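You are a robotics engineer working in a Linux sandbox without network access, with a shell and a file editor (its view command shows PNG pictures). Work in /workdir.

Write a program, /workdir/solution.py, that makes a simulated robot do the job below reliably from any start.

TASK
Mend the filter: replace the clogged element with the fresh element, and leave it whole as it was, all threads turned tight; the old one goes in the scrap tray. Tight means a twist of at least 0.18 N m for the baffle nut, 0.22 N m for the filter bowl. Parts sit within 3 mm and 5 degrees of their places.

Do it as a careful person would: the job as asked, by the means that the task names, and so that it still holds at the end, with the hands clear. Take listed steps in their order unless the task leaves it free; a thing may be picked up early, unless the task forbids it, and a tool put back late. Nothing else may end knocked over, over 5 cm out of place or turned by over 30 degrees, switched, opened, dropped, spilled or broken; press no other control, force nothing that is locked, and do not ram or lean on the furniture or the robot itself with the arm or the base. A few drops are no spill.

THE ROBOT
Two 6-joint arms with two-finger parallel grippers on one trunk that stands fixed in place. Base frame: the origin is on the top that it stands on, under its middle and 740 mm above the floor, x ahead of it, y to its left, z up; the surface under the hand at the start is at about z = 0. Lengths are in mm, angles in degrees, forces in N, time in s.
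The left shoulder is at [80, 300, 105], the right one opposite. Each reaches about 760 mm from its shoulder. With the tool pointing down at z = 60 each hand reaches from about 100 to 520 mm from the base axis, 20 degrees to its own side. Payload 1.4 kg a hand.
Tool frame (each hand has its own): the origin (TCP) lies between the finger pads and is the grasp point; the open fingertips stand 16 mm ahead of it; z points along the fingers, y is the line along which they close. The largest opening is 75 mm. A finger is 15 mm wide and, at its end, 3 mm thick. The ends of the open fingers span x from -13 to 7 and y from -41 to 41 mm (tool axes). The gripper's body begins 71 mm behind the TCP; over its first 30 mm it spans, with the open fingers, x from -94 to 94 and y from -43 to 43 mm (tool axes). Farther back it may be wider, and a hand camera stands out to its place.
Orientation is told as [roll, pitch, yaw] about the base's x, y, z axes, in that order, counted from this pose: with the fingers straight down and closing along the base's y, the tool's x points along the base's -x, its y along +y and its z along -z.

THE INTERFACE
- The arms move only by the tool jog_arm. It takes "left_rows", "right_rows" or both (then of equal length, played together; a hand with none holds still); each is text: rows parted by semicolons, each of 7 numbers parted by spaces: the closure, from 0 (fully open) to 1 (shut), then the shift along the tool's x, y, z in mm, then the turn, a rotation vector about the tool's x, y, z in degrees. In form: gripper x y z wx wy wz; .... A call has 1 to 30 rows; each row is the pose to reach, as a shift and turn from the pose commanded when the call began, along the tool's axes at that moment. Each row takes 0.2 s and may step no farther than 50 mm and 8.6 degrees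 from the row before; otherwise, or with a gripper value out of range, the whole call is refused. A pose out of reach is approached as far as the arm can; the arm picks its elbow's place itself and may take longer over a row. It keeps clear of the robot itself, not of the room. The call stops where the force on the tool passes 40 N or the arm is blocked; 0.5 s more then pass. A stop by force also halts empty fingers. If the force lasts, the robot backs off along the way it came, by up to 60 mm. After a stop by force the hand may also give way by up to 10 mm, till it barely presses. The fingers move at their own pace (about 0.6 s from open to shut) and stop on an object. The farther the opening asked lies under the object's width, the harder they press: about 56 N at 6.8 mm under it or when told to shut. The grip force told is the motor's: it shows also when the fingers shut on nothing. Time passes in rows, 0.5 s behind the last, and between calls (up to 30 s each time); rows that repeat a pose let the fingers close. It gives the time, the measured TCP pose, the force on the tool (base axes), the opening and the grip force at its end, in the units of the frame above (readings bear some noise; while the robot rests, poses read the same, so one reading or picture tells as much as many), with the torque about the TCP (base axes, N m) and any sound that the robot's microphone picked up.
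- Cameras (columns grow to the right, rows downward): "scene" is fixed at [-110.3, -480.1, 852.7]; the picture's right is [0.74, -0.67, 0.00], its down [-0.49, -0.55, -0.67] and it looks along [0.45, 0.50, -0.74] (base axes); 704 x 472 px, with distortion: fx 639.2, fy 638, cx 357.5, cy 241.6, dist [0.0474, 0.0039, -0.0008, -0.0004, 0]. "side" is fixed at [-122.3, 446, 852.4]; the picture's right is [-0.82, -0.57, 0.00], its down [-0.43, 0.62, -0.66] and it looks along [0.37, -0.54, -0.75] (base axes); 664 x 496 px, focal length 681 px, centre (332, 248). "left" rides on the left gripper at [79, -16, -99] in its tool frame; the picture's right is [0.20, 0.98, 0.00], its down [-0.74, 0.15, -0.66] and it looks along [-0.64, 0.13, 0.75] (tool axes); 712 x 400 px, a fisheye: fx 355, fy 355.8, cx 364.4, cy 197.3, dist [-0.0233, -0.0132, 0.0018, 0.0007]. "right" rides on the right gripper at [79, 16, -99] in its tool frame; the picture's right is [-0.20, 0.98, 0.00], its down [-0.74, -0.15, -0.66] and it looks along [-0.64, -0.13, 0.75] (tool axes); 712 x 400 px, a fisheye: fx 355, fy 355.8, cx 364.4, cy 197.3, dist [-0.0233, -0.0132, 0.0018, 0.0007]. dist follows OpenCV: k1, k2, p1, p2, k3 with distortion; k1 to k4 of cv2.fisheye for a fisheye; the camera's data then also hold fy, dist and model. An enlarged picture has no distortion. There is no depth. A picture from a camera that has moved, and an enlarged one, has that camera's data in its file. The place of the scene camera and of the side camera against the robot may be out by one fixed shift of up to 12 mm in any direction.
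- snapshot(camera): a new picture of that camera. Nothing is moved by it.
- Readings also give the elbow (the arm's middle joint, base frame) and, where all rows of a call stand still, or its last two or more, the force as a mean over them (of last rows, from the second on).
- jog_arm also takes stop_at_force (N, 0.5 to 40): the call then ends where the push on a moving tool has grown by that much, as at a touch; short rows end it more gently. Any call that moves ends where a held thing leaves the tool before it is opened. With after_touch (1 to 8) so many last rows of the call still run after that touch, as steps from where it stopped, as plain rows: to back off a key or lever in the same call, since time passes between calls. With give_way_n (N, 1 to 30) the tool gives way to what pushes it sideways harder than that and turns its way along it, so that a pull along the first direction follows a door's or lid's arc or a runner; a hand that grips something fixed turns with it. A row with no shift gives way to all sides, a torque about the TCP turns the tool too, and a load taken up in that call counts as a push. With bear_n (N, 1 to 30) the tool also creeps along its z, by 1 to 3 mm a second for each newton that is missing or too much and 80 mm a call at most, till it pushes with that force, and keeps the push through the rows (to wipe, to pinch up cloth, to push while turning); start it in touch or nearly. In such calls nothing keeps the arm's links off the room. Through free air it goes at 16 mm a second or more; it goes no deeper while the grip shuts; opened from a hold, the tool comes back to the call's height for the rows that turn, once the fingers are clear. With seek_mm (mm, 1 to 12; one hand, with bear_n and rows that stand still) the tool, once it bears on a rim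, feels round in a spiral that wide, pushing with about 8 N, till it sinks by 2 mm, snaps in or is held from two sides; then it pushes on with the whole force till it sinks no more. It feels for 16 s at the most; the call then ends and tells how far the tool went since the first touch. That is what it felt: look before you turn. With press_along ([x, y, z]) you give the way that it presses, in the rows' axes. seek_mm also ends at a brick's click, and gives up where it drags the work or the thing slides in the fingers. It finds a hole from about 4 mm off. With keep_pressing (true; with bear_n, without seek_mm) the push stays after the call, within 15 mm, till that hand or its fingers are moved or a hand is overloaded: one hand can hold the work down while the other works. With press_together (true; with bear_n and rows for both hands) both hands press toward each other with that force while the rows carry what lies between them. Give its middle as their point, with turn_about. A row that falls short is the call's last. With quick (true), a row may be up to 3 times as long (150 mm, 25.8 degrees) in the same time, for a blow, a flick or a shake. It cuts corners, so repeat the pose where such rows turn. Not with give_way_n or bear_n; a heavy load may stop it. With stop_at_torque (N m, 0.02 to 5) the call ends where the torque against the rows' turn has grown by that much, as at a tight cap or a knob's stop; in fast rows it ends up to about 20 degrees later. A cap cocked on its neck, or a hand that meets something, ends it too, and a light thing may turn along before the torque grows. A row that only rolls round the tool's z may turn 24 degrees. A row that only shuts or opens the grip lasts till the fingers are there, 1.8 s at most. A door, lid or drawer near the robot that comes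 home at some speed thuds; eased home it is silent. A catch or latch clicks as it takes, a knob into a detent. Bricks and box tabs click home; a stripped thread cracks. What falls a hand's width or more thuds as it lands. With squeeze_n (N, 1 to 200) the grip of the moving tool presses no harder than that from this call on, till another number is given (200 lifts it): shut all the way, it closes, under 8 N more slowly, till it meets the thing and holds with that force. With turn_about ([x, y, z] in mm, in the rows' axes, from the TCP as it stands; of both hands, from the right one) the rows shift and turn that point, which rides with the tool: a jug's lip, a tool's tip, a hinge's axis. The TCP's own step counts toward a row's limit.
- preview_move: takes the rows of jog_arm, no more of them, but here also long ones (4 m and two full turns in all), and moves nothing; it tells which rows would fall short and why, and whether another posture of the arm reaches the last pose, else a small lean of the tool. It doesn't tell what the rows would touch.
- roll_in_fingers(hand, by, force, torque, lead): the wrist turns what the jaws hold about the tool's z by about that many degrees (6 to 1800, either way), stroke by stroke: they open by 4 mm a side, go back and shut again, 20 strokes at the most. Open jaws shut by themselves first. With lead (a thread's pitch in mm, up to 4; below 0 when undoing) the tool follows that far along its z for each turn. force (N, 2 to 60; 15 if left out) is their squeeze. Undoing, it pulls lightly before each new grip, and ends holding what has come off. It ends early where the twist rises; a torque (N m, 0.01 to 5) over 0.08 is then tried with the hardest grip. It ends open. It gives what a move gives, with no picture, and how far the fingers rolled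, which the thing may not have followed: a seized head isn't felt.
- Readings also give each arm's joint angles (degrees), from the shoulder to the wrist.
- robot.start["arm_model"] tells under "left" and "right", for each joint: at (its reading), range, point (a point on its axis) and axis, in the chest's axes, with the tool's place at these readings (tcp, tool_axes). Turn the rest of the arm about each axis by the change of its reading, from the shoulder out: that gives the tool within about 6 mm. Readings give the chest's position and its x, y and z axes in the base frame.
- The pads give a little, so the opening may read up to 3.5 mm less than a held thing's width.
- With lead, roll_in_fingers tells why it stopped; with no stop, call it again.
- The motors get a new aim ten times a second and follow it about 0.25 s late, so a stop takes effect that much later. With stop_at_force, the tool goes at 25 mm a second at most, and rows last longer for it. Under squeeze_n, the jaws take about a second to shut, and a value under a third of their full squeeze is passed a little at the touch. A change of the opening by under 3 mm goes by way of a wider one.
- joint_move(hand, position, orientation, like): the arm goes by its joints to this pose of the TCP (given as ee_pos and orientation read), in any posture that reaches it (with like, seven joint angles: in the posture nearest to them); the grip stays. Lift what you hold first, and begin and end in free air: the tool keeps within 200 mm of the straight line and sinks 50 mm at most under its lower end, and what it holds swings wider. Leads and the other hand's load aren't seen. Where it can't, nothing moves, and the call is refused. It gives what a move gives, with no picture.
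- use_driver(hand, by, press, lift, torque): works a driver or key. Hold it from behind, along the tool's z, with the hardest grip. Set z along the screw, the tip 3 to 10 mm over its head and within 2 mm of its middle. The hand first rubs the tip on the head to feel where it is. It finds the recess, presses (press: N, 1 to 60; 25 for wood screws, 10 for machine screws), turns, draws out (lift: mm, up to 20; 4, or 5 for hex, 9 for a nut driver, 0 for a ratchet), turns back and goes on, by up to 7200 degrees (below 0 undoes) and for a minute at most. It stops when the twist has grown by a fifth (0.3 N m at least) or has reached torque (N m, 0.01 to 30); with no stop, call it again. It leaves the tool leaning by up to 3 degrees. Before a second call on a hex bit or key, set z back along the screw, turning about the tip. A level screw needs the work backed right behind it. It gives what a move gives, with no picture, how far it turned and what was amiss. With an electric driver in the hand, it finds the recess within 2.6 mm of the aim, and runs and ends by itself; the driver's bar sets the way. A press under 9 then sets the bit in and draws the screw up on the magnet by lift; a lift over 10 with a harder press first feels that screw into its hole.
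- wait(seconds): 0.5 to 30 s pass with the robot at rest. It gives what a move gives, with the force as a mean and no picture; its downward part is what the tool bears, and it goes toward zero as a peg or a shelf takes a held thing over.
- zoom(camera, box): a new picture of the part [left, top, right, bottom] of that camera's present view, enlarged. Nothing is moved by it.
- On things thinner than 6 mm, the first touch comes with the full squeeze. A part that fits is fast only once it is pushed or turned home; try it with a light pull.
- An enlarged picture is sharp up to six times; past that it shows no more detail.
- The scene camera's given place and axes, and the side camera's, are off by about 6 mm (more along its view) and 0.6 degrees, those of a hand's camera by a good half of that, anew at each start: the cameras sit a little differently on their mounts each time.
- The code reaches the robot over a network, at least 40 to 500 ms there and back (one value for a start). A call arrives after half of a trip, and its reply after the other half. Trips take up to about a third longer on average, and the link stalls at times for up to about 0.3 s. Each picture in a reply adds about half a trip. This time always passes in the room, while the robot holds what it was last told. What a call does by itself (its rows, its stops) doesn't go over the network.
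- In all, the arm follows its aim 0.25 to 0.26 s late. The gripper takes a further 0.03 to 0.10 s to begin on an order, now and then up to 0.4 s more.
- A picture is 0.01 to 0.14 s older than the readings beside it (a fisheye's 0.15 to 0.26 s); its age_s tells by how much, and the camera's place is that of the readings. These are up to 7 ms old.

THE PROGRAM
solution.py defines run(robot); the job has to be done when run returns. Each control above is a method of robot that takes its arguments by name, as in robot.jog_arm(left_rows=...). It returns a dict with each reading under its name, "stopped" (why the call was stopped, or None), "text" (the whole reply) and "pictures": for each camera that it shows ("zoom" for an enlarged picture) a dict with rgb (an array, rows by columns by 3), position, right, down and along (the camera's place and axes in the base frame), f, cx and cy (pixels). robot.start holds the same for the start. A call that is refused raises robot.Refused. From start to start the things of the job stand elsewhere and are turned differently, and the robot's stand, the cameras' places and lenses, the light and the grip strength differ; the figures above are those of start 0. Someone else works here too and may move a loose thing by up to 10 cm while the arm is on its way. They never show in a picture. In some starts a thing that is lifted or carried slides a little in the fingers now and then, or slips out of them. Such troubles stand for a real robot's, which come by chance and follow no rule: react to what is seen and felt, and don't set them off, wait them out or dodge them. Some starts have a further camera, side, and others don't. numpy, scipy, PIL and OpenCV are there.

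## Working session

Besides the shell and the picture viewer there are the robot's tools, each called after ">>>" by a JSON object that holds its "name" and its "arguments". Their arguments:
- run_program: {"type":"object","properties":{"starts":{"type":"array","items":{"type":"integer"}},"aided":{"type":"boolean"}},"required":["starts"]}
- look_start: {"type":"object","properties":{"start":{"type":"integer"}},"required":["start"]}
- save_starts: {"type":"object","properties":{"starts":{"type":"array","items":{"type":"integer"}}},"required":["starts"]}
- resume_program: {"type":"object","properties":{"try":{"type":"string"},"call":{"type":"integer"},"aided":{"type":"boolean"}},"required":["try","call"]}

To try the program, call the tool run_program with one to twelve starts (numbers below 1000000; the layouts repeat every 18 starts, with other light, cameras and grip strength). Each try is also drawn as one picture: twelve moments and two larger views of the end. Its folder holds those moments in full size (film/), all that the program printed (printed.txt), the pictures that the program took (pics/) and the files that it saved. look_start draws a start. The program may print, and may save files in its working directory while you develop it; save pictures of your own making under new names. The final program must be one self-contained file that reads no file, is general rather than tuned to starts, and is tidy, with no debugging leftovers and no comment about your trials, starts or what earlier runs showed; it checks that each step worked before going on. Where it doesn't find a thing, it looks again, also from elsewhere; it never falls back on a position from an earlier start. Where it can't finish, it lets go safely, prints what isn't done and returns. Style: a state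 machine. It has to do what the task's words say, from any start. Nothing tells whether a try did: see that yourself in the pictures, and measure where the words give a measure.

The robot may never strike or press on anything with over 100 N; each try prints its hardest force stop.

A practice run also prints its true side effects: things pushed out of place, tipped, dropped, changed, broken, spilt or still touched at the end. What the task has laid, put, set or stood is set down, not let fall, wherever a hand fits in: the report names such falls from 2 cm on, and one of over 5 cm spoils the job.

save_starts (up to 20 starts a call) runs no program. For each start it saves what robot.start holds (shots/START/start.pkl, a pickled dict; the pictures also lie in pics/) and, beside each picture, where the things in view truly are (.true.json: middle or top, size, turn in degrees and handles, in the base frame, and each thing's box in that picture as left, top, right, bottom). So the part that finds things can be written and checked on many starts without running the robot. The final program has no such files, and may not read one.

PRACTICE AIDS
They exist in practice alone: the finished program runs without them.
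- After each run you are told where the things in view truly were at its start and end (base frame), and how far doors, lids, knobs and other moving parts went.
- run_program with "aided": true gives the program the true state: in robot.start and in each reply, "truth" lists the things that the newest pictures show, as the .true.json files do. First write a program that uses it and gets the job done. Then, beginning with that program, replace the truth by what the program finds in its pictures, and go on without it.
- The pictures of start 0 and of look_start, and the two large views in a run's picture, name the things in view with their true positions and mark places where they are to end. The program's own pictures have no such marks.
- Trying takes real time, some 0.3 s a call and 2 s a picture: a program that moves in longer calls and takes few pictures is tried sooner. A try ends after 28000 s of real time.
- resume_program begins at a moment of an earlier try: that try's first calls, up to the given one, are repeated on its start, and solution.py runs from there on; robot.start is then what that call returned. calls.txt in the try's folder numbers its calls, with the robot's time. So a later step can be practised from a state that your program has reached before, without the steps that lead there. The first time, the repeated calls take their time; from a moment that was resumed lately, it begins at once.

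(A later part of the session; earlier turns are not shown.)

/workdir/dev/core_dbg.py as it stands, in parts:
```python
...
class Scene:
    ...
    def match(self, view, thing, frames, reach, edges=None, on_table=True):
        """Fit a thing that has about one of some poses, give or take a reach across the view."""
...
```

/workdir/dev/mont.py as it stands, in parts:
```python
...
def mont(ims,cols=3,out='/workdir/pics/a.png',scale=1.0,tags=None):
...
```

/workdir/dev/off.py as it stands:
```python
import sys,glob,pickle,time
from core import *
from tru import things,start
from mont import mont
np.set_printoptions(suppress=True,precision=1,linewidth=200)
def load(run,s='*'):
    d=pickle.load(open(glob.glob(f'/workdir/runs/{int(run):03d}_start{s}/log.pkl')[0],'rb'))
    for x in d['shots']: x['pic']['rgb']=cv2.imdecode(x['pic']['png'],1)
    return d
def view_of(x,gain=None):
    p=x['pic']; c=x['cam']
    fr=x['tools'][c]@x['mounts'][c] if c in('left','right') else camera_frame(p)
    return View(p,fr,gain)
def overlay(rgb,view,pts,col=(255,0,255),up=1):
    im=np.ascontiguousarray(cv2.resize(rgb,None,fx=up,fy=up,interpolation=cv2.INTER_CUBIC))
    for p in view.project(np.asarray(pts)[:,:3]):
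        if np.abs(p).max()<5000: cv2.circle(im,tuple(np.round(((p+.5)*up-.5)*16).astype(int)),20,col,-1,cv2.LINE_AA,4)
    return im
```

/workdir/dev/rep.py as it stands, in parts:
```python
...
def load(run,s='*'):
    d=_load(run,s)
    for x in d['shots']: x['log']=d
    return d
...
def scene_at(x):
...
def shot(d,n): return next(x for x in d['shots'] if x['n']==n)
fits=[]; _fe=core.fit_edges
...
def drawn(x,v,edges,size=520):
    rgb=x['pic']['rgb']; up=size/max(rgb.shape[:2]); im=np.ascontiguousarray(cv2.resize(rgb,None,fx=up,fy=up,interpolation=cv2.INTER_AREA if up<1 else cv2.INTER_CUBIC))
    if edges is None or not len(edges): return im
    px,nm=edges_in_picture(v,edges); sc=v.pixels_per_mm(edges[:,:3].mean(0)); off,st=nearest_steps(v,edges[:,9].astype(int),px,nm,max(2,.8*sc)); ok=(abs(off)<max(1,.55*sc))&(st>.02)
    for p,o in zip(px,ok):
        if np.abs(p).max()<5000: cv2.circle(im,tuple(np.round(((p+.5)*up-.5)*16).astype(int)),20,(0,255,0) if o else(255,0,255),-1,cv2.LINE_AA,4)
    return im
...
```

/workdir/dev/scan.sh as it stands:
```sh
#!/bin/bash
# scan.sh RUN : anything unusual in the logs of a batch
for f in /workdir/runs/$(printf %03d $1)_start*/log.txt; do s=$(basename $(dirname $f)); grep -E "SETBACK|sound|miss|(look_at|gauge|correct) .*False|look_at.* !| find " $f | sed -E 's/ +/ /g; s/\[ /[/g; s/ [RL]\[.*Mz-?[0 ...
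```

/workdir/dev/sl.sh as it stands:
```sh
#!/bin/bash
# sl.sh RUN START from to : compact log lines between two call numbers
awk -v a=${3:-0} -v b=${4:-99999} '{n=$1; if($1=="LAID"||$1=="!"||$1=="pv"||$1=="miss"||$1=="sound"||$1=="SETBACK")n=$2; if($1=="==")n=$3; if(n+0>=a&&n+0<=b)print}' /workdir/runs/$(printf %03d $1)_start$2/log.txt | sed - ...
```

>>> {"name": "run_program", "arguments": {"starts": [223,224,225,226,227,228,229,230,231,232,233,234], "aided": true}}

```text
start 223: the program ran to its end; ended at 1074 s after 592 calls; force stops 0; side effects: none; picture: runs/040_start223/film.png
truly, at the start (base frame, mm): fresh element middle [398.0, -97.0, 20.0], turned -66.0 degrees; baffle nut middle [280.0, -110.0, 99.0], turned -90.0 degrees; filter bowl middle [280.0, -110.0, 99.0], turned -90.0 degrees; clogged element middle [280.0, -110.0, 70.0], turned -90.0 degrees; scrap tray top [290.0, 110.0, 4.0], turned -90.0 degrees; leaflet middle [554.0, -220.0, 133.0], turned -91.0 degrees; scrap tray middle [290.0, 110.0, 13.0], turned -90.0 degrees
truly, at the end (base frame, mm): fresh element middle [280.0, -110.0, 70.0], turned -64.0 degrees; baffle nut middle [280.0, -110.0, 99.0], turned -6.0 degrees; filter bowl middle [280.0, -110.0, 99.0], turned -173.0 degrees; clogged element middle [292.0, 112.0, 24.0], turned -177.0 degrees; scrap tray top [290.0, 110.0, 4.0], turned -90.0 degrees; scrap tray middle [290.0, 110.0, 13.0], turned -90.0 degrees; leaflet middle [554.0, -220.0, 133.0], turned -91.0 degrees
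Setback in 'take the filter bowl off': the filter bowl has slipped out of the fingers
Setback in 'see that the clogged element is still in the scrap tray': the clogged element is not in the scrap tray
The filter is mended.

start 224: the program ran to its end; ended at 825 s after 432 calls; force stops 0; side effects: none; picture: runs/040_start224/film.png
truly, at the start (base frame, mm): fresh element middle [224.0, -116.0, 20.0], turned 2.0 degrees; baffle nut middle [280.0, -10.0, 99.0], turned -90.0 degrees; filter bowl middle [280.0, -10.0, 99.0], turned -90.0 degrees; clogged element middle [280.0, -10.0, 70.0], turned -90.0 degrees; scrap tray top [290.0, 210.0, 4.0], turned -90.0 degrees; scrap tray middle [290.0, 210.0, 13.0], turned -90.0 degrees; leaflet middle [529.0, 96.0, 133.0], turned -72.0 degrees
truly, at the end (base frame, mm): fresh element middle [280.0, -10.0, 70.0], turned 36.0 degrees; baffle nut middle [280.0, -10.0, 99.0], turned -47.0 degrees; filter bowl middle [280.0, -10.0, 99.0], turned 4.0 degrees; clogged element middle [296.0, 210.0, 24.0], turned -60.0 degrees; scrap tray top [290.0, 210.0, 4.0], turned -90.0 degrees; scrap tray middle [290.0, 210.0, 13.0], turned -90.0 degrees; leaflet middle [529.0, 96.0, 133.0], turned -72.0 degrees
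The filter is mended.

start 225: the program ran to its end; ended at 715 s after 416 calls; force stops 0; side effects: none; picture: runs/040_start225/film.png
truly, at the start (base frame, mm): fresh element middle [265.0, -134.0, 20.0], turned -141.0 degrees; baffle nut middle [280.0, -10.0, 99.0], turned -90.0 degrees; filter bowl middle [280.0, -10.0, 99.0], turned -90.0 degrees; clogged element middle [280.0, -10.0, 70.0], turned -90.0 degrees; scrap tray top [290.0, 210.0, 4.0], turned -90.0 degrees; scrap tray middle [290.0, 210.0, 13.0], turned -90.0 degrees; leaflet middle [500.0, -35.0, 133.0], turned -89.0 degrees
truly, at the end (base frame, mm): fresh element middle [279.0, -10.0, 70.0], turned -126.0 degrees; baffle nut middle [280.0, -10.0, 99.0], turned 3.0 degrees; filter bowl middle [280.0, -10.0, 99.0], turned 6.0 degrees; clogged element middle [287.0, 211.0, 24.0], turned -56.0 degrees; scrap tray top [290.0, 210.0, 4.0], turned -90.0 degrees; scrap tray middle [290.0, 210.0, 13.0], turned -90.0 degrees
The filter is mended.

start 226: the program ran to its end; ended at 757 s after 451 calls; force stops 0; side effects: none; picture: runs/040_start226/film.png
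truly, at the start (base frame, mm): fresh element middle [174.0, -126.0, 20.0], turned -112.0 degrees; baffle nut middle [230.0, -10.0, 99.0], turned -90.0 degrees; filter bowl middle [230.0, -10.0, 99.0], turned -90.0 degrees; clogged element middle [230.0, -10.0, 70.0], turned -90.0 degrees; scrap tray top [240.0, 210.0, 4.0], turned -90.0 degrees; scrap tray middle [240.0, 210.0, 13.0], turned -90.0 degrees; leaflet middle [470.0, 7.0, 133.0], turned -86.0 degrees
truly, at the end (base frame, mm): fresh element middle [230.0, -10.0, 70.0], turned -107.0 degrees; baffle nut middle [230.0, -10.0, 99.0], turned -126.0 degrees; filter bowl middle [230.0, -10.0, 99.0], turned 47.0 degrees; clogged element middle [239.0, 210.0, 24.0], turned -75.0 degrees; scrap tray top [240.0, 210.0, 4.0], turned -90.0 degrees; scrap tray middle [240.0, 210.0, 13.0], turned -90.0 degrees
The filter is mended.

start 227: the program ran to its end; ended at 751 s after 410 calls; force stops 0; side effects: none; picture: runs/040_start227/film.png
truly, at the start (base frame, mm): fresh element middle [146.0, -235.0, 20.0], turned -163.0 degrees; baffle nut middle [180.0, -60.0, 99.0], turned -90.0 degrees; filter bowl middle [180.0, -60.0, 99.0], turned -90.0 degrees; clogged element middle [180.0, -60.0, 70.0], turned -90.0 degrees; scrap tray top [190.0, 160.0, 4.0], turned -90.0 degrees; leaflet middle [455.0, -118.0, 133.0], turned -85.0 degrees; scrap tray middle [190.0, 160.0, 13.0], turned -90.0 degrees
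truly, at the end (base frame, mm): fresh element middle [180.0, -59.0, 70.0], turned -99.0 degrees; baffle nut middle [180.0, -60.0, 99.0], turned 18.0 degrees; filter bowl middle [180.0, -60.0, 99.0], turned 49.0 degrees; clogged element middle [190.0, 161.0, 24.0], turned -54.0 degrees; scrap tray top [190.0, 160.0, 4.0], turned -90.0 degrees; scrap tray middle [190.0, 160.0, 13.0], turned -90.0 degrees; leaflet middle [455.0, -118.0, 133.0], turned -85.0 degrees
The filter is mended.

start 228: the program ran to its end; ended at 703 s after 429 calls; force stops 0; side effects: none; picture: runs/040_start228/film.png
truly, at the start (base frame, mm): fresh element middle [168.0, -110.0, 20.0], turned 66.0 degrees; baffle nut middle [230.0, 40.0, 99.0], turned -90.0 degrees; filter bowl middle [230.0, 40.0, 99.0], turned -90.0 degrees; clogged element middle [230.0, 40.0, 70.0], turned -90.0 degrees; scrap tray top [240.0, 260.0, 4.0], turned -90.0 degrees; scrap tray middle [240.0, 260.0, 13.0], turned -90.0 degrees; leaflet middle [492.0, -83.0, 133.0], turned -84.0 degrees
truly, at the end (base frame, mm): fresh element middle [230.0, 40.0, 70.0], turned 70.0 degrees; baffle nut middle [230.0, 40.0, 99.0], turned 7.0 degrees; filter bowl middle [230.0, 40.0, 99.0], turned 55.0 degrees; clogged element middle [241.0, 260.0, 24.0], turned -35.0 degrees; scrap tray top [240.0, 260.0, 4.0], turned -90.0 degrees; scrap tray middle [240.0, 260.0, 13.0], turned -90.0 degrees
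The filter is mended.

start 229: the program ran to its end; ended at 833 s after 417 calls; force stops 0; side effects: none; picture: runs/040_start229/film.png
truly, at the start (base frame, mm): fresh element middle [163.0, -80.0, 20.0], turned 19.0 degrees; baffle nut middle [280.0, -110.0, 99.0], turned -90.0 degrees; filter bowl middle [280.0, -110.0, 99.0], turned -90.0 degrees; clogged element middle [280.0, -110.0, 70.0], turned -90.0 degrees; scrap tray top [290.0, 110.0, 4.0], turned -90.0 degrees; scrap tray middle [290.0, 110.0, 13.0], turned -90.0 degrees; leaflet middle [626.0, -180.0, 133.0], turned -84.0 degrees
truly, at the end (base frame, mm): fresh element middle [280.0, -110.0, 70.0], turned -5.0 degrees; baffle nut middle [280.0, -110.0, 99.0], turned -7.0 degrees; filter bowl middle [280.0, -110.0, 99.0], turned 54.0 degrees; clogged element middle [290.0, 112.0, 24.0], turned -71.0 degrees; scrap tray top [290.0, 110.0, 4.0], turned -90.0 degrees; scrap tray middle [290.0, 110.0, 13.0], turned -90.0 degrees
The filter is mended.

start 230: the program ran to its end; ended at 739 s after 412 calls; force stops 0; side effects: none; picture: runs/040_start230/film.png
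truly, at the start (base frame, mm): fresh element middle [355.0, 11.0, 20.0], turned -61.0 degrees; baffle nut middle [280.0, -60.0, 99.0], turned -90.0 degrees; filter bowl middle [280.0, -60.0, 99.0], turned -90.0 degrees; clogged element middle [280.0, -60.0, 70.0], turned -90.0 degrees; scrap tray top [290.0, 160.0, 4.0], turned -90.0 degrees; scrap tray middle [290.0, 160.0, 13.0], turned -90.0 degrees; leaflet middle [536.0, -121.0, 133.0], turned -90.0 degrees
truly, at the end (base frame, mm): fresh element middle [280.0, -59.0, 70.0], turned -40.0 degrees; baffle nut middle [280.0, -60.0, 99.0], turned -9.0 degrees; filter bowl middle [280.0, -60.0, 99.0], turned 48.0 degrees; clogged element middle [289.0, 163.0, 24.0], turned -62.0 degrees; scrap tray top [290.0, 160.0, 4.0], turned -90.0 degrees; scrap tray middle [290.0, 160.0, 13.0], turned -90.0 degrees
The filter is mended.

start 231: the program ran to its end; ended at 785 s after 413 calls; force stops 0; side effects: none; picture: runs/040_start231/film.png
truly, at the start (base frame, mm): fresh element middle [224.0, -187.0, 20.0], turned -71.0 degrees; baffle nut middle [230.0, -60.0, 99.0], turned -90.0 degrees; filter bowl middle [230.0, -60.0, 99.0], turned -90.0 degrees; clogged element middle [230.0, -60.0, 70.0], turned -90.0 degrees; scrap tray top [240.0, 160.0, 4.0], turned -90.0 degrees; leaflet middle [490.0, -196.0, 133.0], turned -96.0 degrees; scrap tray middle [240.0, 160.0, 13.0], turned -90.0 degrees
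truly, at the end (base frame, mm): fresh element middle [230.0, -61.0, 70.0], turned -27.0 degrees; baffle nut middle [230.0, -60.0, 99.0], turned -1.0 degrees; filter bowl middle [230.0, -60.0, 99.0], turned 51.0 degrees; clogged element middle [237.0, 163.0, 24.0], turned -63.0 degrees; scrap tray top [240.0, 160.0, 4.0], turned -90.0 degrees; scrap tray middle [240.0, 160.0, 13.0], turned -90.0 degrees; leaflet middle [490.0, -196.0, 133.0], turned -96.0 degrees
The filter is mended.

start 232: the program ran to its end; ended at 710 s after 418 calls; force stops 0; side effects: none; picture: runs/040_start232/film.png
truly, at the start (base frame, mm): fresh element middle [397.0, -87.0, 20.0], turned -129.0 degrees; baffle nut middle [280.0, -110.0, 99.0], turned -90.0 degrees; filter bowl middle [280.0, -110.0, 99.0], turned -90.0 degrees; clogged element middle [280.0, -110.0, 70.0], turned -90.0 degrees; scrap tray top [290.0, 110.0, 4.0], turned -90.0 degrees; scrap tray middle [290.0, 110.0, 13.0], turned -90.0 degrees; leaflet middle [591.0, -10.0, 133.0], turned -107.0 degrees
truly, at the end (base frame, mm): fresh element middle [280.0, -110.0, 70.0], turned -120.0 degrees; baffle nut middle [280.0, -110.0, 99.0], turned -8.0 degrees; filter bowl middle [280.0, -110.0, 99.0], turned 50.0 degrees; clogged element middle [288.0, 110.0, 24.0], turned -51.0 degrees; scrap tray top [290.0, 110.0, 4.0], turned -90.0 degrees; scrap tray middle [290.0, 110.0, 13.0], turned -90.0 degrees
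Setback in 'put the clogged element in the scrap tray': the right hand has stopped 228 mm short
The filter is mended.

start 233: the program ran to its end; ended at 769 s after 513 calls; force stops 0; side effects: none; picture: runs/040_start233/film.png
truly, at the start (base frame, mm): fresh element middle [137.0, -254.0, 20.0], turned -75.0 degrees; baffle nut middle [280.0, -60.0, 99.0], turned -90.0 degrees; filter bowl middle [280.0, -60.0, 99.0], turned -90.0 degrees; clogged element middle [280.0, -60.0, 70.0], turned -90.0 degrees; scrap tray top [290.0, 160.0, 4.0], turned -90.0 degrees; scrap tray middle [290.0, 160.0, 13.0], turned -90.0 degrees; leaflet middle [606.0, -99.0, 133.0], turned -96.0 degrees
truly, at the end (base frame, mm): fresh element middle [280.0, -60.0, 70.0], turned -104.0 degrees; baffle nut middle [280.0, -60.0, 99.0], turned -8.0 degrees; filter bowl middle [280.0, -60.0, 99.0], turned 55.0 degrees; clogged element middle [294.0, 158.0, 24.0], turned -98.0 degrees; scrap tray top [290.0, 160.0, 4.0], turned -90.0 degrees; scrap tray middle [290.0, 160.0, 13.0], turned -90.0 degrees
The filter is mended.

start 234: the program ran to its end; ended at 788 s after 436 calls; force stops 0; side effects: none; picture: runs/040_start234/film.png
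truly, at the start (base frame, mm): fresh element middle [205.0, 34.0, 20.0], turned 14.0 degrees; baffle nut middle [280.0, -60.0, 99.0], turned -90.0 degrees; filter bowl middle [280.0, -60.0, 99.0], turned -90.0 degrees; clogged element middle [280.0, -60.0, 70.0], turned -90.0 degrees; scrap tray top [290.0, 160.0, 4.0], turned -90.0 degrees; leaflet middle [521.0, -170.0, 133.0], turned -87.0 degrees; scrap tray middle [290.0, 160.0, 13.0], turned -90.0 degrees
truly, at the end (base frame, mm): fresh element middle [280.0, -61.0, 70.0], turned -55.0 degrees; baffle nut middle [280.0, -60.0, 99.0], turned -9.0 degrees; filter bowl middle [280.0, -60.0, 99.0], turned 1.0 degrees; clogged element middle [291.0, 161.0, 24.0], turned -62.0 degrees; scrap tray top [290.0, 160.0, 4.0], turned -90.0 degrees; scrap tray middle [290.0, 160.0, 13.0], turned -90.0 degrees; leaflet middle [521.0, -170.0, 133.0], turned -87.0 degrees
The filter is mended.
```

```bash
cd /workdir/dev; ./scan.sh 40 | grep -v "correct False"
```

```text
223:  sound 109 ['heard: thud']
223: SETBACK 109 the filter bowl has slipped out of the fingers
223: 117 210s find bowl 
223: 362 704s gauge bowl False hold [5.9 -0.1 36.1] -43 0 q0.53 n68 me [-116.2 57.7 66.9] t91 true [-119. 59. 63.] t91
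223:  miss 387 lift [1.3 0.1 -7.2 -0.9 0.2 -0.1] []
224: 235 437s look_at fresh False q0.95 n61 me [-6.9 -172.1 20. ] t0 true [-22. -171. 20.] t0
229: 216 417s gauge clogged False hold [-1.5 0. 30.3] 14 -0 q0.54 n49 me [24.4 227.3 89.3] t0 true [12. 228. 86.] t1
232:  miss 213 lift [5.8 9.9 -0.3 1.3 -0.8 -0.1] []
232:  miss 217 SCRAP_CLOGGED [49.4 261.4 0.5 -2. -3.4 58. ] []
232: SETBACK 217 the right hand has stopped 228 mm short
233:  sound 244 ['ched as far as the arm can: row 21 (row 21: the arm would meet the other arm; short by 8.0 mm and 1.0 degrees)']
233:  miss 244 approach [-2.9 -1.3 13.5 -1.1 0.1 -0.3] []
```

```bash
cd /workdir/dev; ./sl.sh 40 232 205 235 200 | cut -c1-200 | head -16; echo; grep -n "==\|SETBACK" ../runs/040_start223/log.txt | tail -5; n=$(grep "== CHECK" ../runs/040_start223/log.txt | head -1| awk '{print $3}'); ./sl.sh 40 223 $n 9999 200 | grep -v " pv " | sed -E 's/ w[0-9.]+ F\[[^]]*\] Mz-?[0-9.]+//' | head -40; echo;  grep -c " pv " ../runs/040_start233/log.txt; ./sl.sh 40 233 228 330 170 | sed -E 's/ w[0-9.]+ F\[[^]]*\] Mz-?[0-9.]+//' | awk '/ pv /{n++; if(n>3)next}1' | head -14
```

```text
207 340s approach right tilt 7 aside 20 merit 5 rank 0
208 340s look_at tray True R[14.3 221.9 100.3] y79 l10 w28.5 F[-2 -4 -1] Mz-0.04 q0.97 n68 me [16.3 223.7 2.4] t0 true [10. 220. 13.] t0
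209 340s gauge clogged True R[14.3 221.9 100.3] y79 l10 w28.5 F[-2 -4 -1] Mz-0.04 hold [-2.5 0.5 34.5] 5 0 q0.85 n84 me [15.9 225.3 86.1] t5 true [9. 221. 84.] t3
211 346s lower clogged 1.3 R[14.8 222.1 39.8] y79 l6 w28.5 F[1 3 6] Mz-0.02
 miss 213 lift [5.8 9.9 -0.3 1.3 -0.8 -0.1] []
213 349s lift R[20.2 231.9 79.7] y79 l8 w54.8 F[3 5 2] Mz0.02
214 349s look_at clogged True R[20.2 231.9 79.7] y79 l8 w54.8 F[3 5 2] Mz0.02 q0.83 n83 me [15.3 223.4 26.4] t0 true [8. 220. 24.] t0
 miss 217 SCRAP_CLOGGED [49.4 261.4 0.5 -2. -3.4 58. ] []
SETBACK 217 the right hand has stopped 228 mm short
220 360s spot bowl False me [-160.3 19. 50.2] t0 true [-161. 14. 49.] t0
220 360s spot nut True q0.34 n14 me [8.7 -193. 9. ] t0 true [12. -190. 9.] t0
220 360s spot fresh True q0.15 n15 me [118.8 17. 20. ] t0 true [117. 23. 20.] t0
223 363s spot bowl True q0.43 n66 me [-160.7 15.8 48.5] t0 true [-161. 14. 49.] t0
== SCRAP_CLOGGED 223 cpu 15
228 374s look_at tray True L[-31.1 261.1 129.7] y-37 l0 w75.2 F[-1 1 0] Mz0.01 q0.78 n58 me [16.4 219.7 -0.3] t0 true [10. 220. 13.] t0
229 374s look_at clogged True L[-31.1 261.1 129.7] y-37 l0 w75.2 F[-1 1 0] Mz0.01 q0.95 n95 me [15.9 218.3 23.5] t0 true [8. 220. 24.] t0

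127:== FIT_NUT 256 cpu 18
178:== FIT_BOWL 346 cpu 20
228:== CHECK_TRAY 440 cpu 23
279:SETBACK 539 the clogged element is not in the scrap tray
280:== CHECK_TRAY 539 cpu 28
440 864s lift R[0.4 0.6 161.9] y56 l6
== CHECK_TRAY 440 cpu 23
447 877s look_at tray True L[-25.1 259.2 132.9] y-38 l0 q0.75 n57 me [30. 219.4 -10.8] t0 true [10. 220. 13.] t0
448 877s look_at clogged True L[-25.1 259.2 132.9] y-38 l0 q0.93 n93 me [21.9 218.3 23. ] t0 true [9. 220. 24.] t0
452 883s approach left tilt 0 aside 20 merit 12 rank 0
453 883s look_at clogged True L[21.4 215.6 80.8] y-19 l0 q0.89 n89 me [21.4 219.1 22.4] t0 true [9. 220. 24.] t0
458 892s grip clogged L[21.8 220.1 31.6] y-18 l0 hold [0.1 0. 29.2] -0 -0
459 894s lift clogged L[21.5 221. 67.3] y-18 l1
460 894s gauge clogged True L[21.5 221. 67.3] y-18 l1 hold [2.4 0.3 26.7] -2 -1 q0.78 n76 me [19.3 221.5 60.5] t2 true [9. 222. 59.] t0
463 897s approach left tilt -2 aside 0 merit 13 rank 0
464 897s look_at tray True L[32.6 219.1 94.3] y-37 l1 q0.74 n50 me [28.4 223.3 -14.9] t0 true [10. 220. 13.] t0
465 897s gauge clogged True L[32.6 219.1 94.3] y-37 l1 hold [2.5 0.2 26.5] -2 -1 q0.74 n73 me [30.6 220.4 87.7] t1 true [21. 221. 86.] t1
469 907s lower clogged 0.8 L[31.3 222.4 31.3] y-37 l2
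471 910s lift L[31.1 223. 71.1] y-37 l3
472 910s look_at clogged True L[31.1 223. 71.1] y-37 l3 q0.88 n87 me [28.6 224.2 25.1] t0 true [17. 224. 24.] t0
475 914s approach left tilt 0 aside 30 merit 12 rank 0
476 914s look_at clogged True L[27.3 223.7 83.7] y-7 l0 q0.89 n89 me [30.9 224.1 22.7] t0 true [17. 224. 24.] t0
482 924s grip clogged L[30.1 224.8 34.2] y-7 l1 hold [-0.9 -0.3 31.5] -0 0
483 926s lift clogged L[31.9 225.1 71.4] y-6 l1
484 926s gauge clogged True L[31.9 225.1 71.4] y-6 l1 hold [2.5 0.2 29. ] -2 -1 q0.71 n70 me [29.6 225.4 62.4] t2 true [19. 226. 61.] t0
487 930s approach left tilt -2 aside 10 merit 13 rank 0
488 930s look_at tray True L[31.4 224.4 96.6] y-26 l1 q0.71 n47 me [29.3 223.5 -15. ] t0 true [10. 220. 13.] t0
489 930s gauge clogged True L[31.4 224.4 96.6] y-26 l1 hold [2.1 0.1 29.1] -3 -1 q0.76 n75 me [29.7 225.1 87.4] t2 true [19. 226. 86.] t1
492 938s lower clogged 0.4 L[31.9 221.3 33.5] y-27 l3
494 942s lift L[31.4 223.1 74.8] y-27 l4
495 942s look_at clogged True L[31.4 223.1 74.8] y-27 l4 q0.91 n90 me [30.1 223.4 22.8] t0 true [18. 223. 24.] t0
498 945s approach left tilt 0 aside 30 merit 12 rank 0
499 945s look_at clogged True L[29.6 222. 81.9] y-7 l1 q0.87 n87 me [31.5 223.3 22.4] t0 true [18. 223. 24.] t0
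503 953s grip clogged L[31.6 223.2 33.2] y-6 l0 hold [0.1 -0.1 30.8] 0 0
504 955s lift clogged L[33. 223.6 68.5] y-6 l1
505 955s gauge clogged True L[33. 223.6 68.5] y-6 l1 hold [3.4 0.1 28.2] -1 -1 q0.75 n72 me [29.8 224. 60.3] t2 true [19. 224. 59.] t0
508 958s approach left tilt -1 aside 10 merit 13 rank 0
509 958s look_at tray True L[33.3 224.3 96.2] y-26 l1 q0.71 n48 me [26.1 222.7 -10.8] t0 true [10. 220. 13.] t0
510 958s gauge clogged True L[33.3 224.3 96.2] y-26 l1 hold [3.4 0.1 28.1] -2 -2 q0.70 n67 me [30.4 225.8 88.1] t2 true [20. 226. 86.] t1
514 968s lower clogged 1.3 L[29.5 221.5 33.4] y-27 l3
516 971s lift L[30. 222. 76.7] y-27 l3
517 971s look_at clogged True L[30. 222. 76.7] y-27 l3 q0.89 n88 me [27.5 223. 22.2] t0 true [15. 223. 24.] t0
520 975s approach left tilt 0 aside 20 merit 12 rank 0
521 975s look_at clogged True L[25.9 222.3 81.9] y-17 l0 q0.88 n87 me [27.7 221.7 22.7] t0 true [15. 223. 24.] t0
525 982s grip clogged L[29.8 222.4 32.6] y-17 l0 hold [1.9 -0.2 29.9] 0 0

40
 pv 228 row 12: the arm would meet the robot's body; short by 10.0 mm and 2.0 degrees; another posture of the arm reaches the last pose)
 pv 229 row 12: the arm would meet the robot's body; short by 9.0 mm and 1.0 degrees; another posture of the arm reaches the last pose)
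 pv 230 row 13: the arm would meet the robot's body; short by 9.0 mm and 1.0 degrees; another posture of the arm reaches the last pose)
 sound 244 ['ched as far as the arm can: row 21 (row 21: the arm would meet the other arm; short by 8.0 mm and 1.0 degrees)']
 miss 244 approach [-2.9 -1.3 13.5 -1.1 0.1 -0.3] []
244 373s approach left tilt 42 aside -50 merit 4 rank 2
245 373s look_at fresh True L[-135.1 -202.2 91.3] y-133 l43 q0.94 n94 me [-140.1 -201.3 21.3] t0 true [-143. -194. 20.] t0
276 392s approach right tilt -25 aside -40 merit 3 rank 4
277 392s look_at fresh True R[-135. -202.1 79.9] y-14 l25 q0.99 n94 me [-141.2 -201.2 22.9] t0 true [-143. -194. 20.] t0
281 398s grip fresh R[-137.8 -203. 34.1] y-13 l25 hold [3.7 0.1 31.1] -24 -0
282 400s lift fresh R[-138.2 -202.8 72.3] y-13 l25
283 400s gauge fresh True R[-138.2 -202.8 72.3] y-13 l25 hold [3.1 -0.1 31.7] -24 0 q0.89 n85 me [-141.3 -202.1 60.6] t1 true [-144. -196. 58.] t0
286 405s approach right tilt -25 aside -90 merit 9 rank 0
287 405s correct fresh True R[5.1 -3.3 142.1] y-42 l24 d [1.8 -0.3 0. 0.2 -0.4 -0.1] q0.84 n119
```

```bash
cd /workdir/dev; grep -H " miss " ../runs/03[469]_*/log.txt ../runs/040_*/log.txt ../runs/038_*/log.txt | sed -E 's/.*runs.//; s/.log.txt: +miss//; s/ +/ /g; s/\[ /[/; s/ \[\]//' | cut -c1-90 | head -40; cat > t51.py <<'E'
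from rep import *
ims=[];tags=[]
for run,s,n in eval(sys.argv[1]):
    d=load(run,s); x=shot(d,n); S,h,v=scene_at(x); del fits[:]; S.tray.frame[2,3]=0; S.match(v,S.tray,[S.tray.frame],18); f,e=max(fits,key=lambda a:a[0].count)
    ims.append(drawn(x,v,e,480)); tags.append('%d q%.2f z%.0f'%(n,f.quality,f.frame[2,3]))
mont(ims,cols=3,tags=tags)
E
export OMP_NUM_THREADS=1; python3 t51.py '[(40,223,447),(40,223,464),(40,232,208)]'
```

```text
034_start53 233 FIT_FRESH [4.1 -2.6 7.9 0.2 0.2 -0.4]
034_start53 235 FIT_FRESH [4.2 -2.9 38.2 0.2 0.2 -0.5]
034_start53 250 approach [0.1 16.8 61.9 -4. -1.6 4.1]
034_start53 268 approach [-0.2 18.8 64.7 -3.9 -1.2 3.8]
034_start53 288 FIT_FRESH [-1.2 -0.6 -8.2 1.1 0.3 -0.2]
034_start53 307 lift [1.2 -0. -10.2 1.7 0.8 0. ]
036_start36 623 approach [0.8 -0.5 -7.8 1. -0.1 0.1]
036_start36 653 approach [0.4 -1.5 -7.6 1.3 0.2 -0. ]
036_start36 733 approach [-1.2 -1.6 -8. 1.2 0.2 0. ]
036_start36 914 approach [1.6 -2.4 -8. 0.9 0.2 0.3]
036_start36 965 approach [1.4 -2.1 -8.6 1.1 -0.2 0.1]
036_start36 1062 lift [-0.2 2.7 -14.4 1.6 0.5 -0. ]
036_start52 215 approach [-4. 0.9 8.4 0.9 -0.3 -0. ]
036_start58 38 SURVEY [-7.5 -3. 0.9 -0.4 0.1 0.2]
039_start222 52 SURVEY [8.1 -1.3 0.6 -0.2 -0.8 1. ]
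040_start223 387 lift [1.3 0.1 -7.2 -0.9 0.2 -0.1]
040_start232 213 lift [5.8 9.9 -0.3 1.3 -0.8 -0.1]
040_start232 217 SCRAP_CLOGGED [49.4 261.4 0.5 -2. -3.4 58. ]
040_start233 244 approach [-2.9 -1.3 13.5 -1.1 0.1 -0.3]
```

View /workdir/pics/a.png

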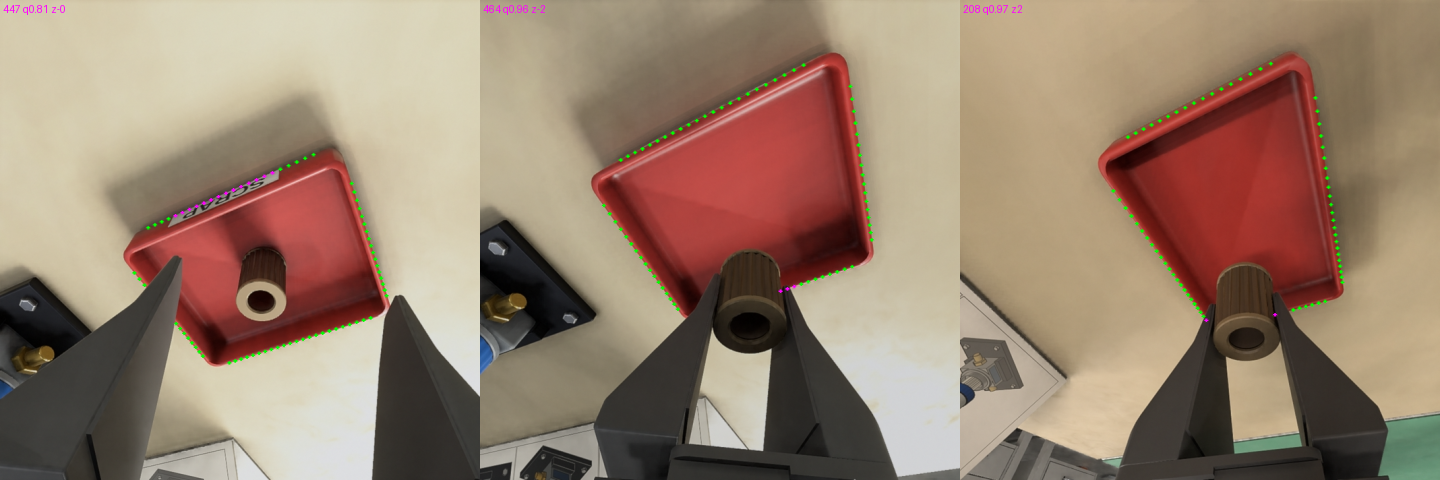

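```bash
cd /workdir/dev; ls; wc -l src/*.py; diff -r src src_037 && echo same
```

```text
b1.py
b2.py
b3.py
build.sh
bundle.py
core.py
core_dbg.py
core_old.py
dbg.py
e1.py
e10.py
e11.py
e12.py
e13.py
e14.py
e15.py
e16.py
e17.py
e2.py
e3.py
e4.py
e5.py
e6.py
e7.py
e8.py
e9.py
ed.py
fing.py
fit.py
fits5.pkl
geo_views.pkl
kin.py
lay.py
lg.sh
lib0.py
lib1.py
m0.txt
m1.txt
m2.txt
mk.sh
mock.py
mont.py
o2.txt
off.py
ov.py
p1.py
p2.py
p3.py
p4.py
p5.py
p6.py
rep.py
scan.sh
shape.py
sl.sh
src
src_025
src_028
src_030
src_033
src_035
src_037
t1.py
t10.py
t11.py
t12.py
t13.py
t14.py
t2.py
t20.py
t21.py
t22.py
t23.py
t24.py
t25.py
t26.py
t3.py
t30.py
t31.py
t32.py
t33.py
t34.py
t35.py
t36.py
t37.py
t38.py
t39.py
t4.py
t40.py
t41.py
t42.py
t43.py
t44.py
t45.py
t46.py
t47.py
t48.py
t49.py
t5.py
t50.py
t51.py
t6.py
t7.py
t8.py
t9.py
trace.py
tru.py
undo.py
vis.py
x1.py
x2.py
x3.py
  151 src/01_geometry.py
  227 src/02_vision.py
  213 src/03_things.py
  307 src/04_arm.py
  344 src/05_scene.py
  586 src/06_job.py
 1828 total
same
```

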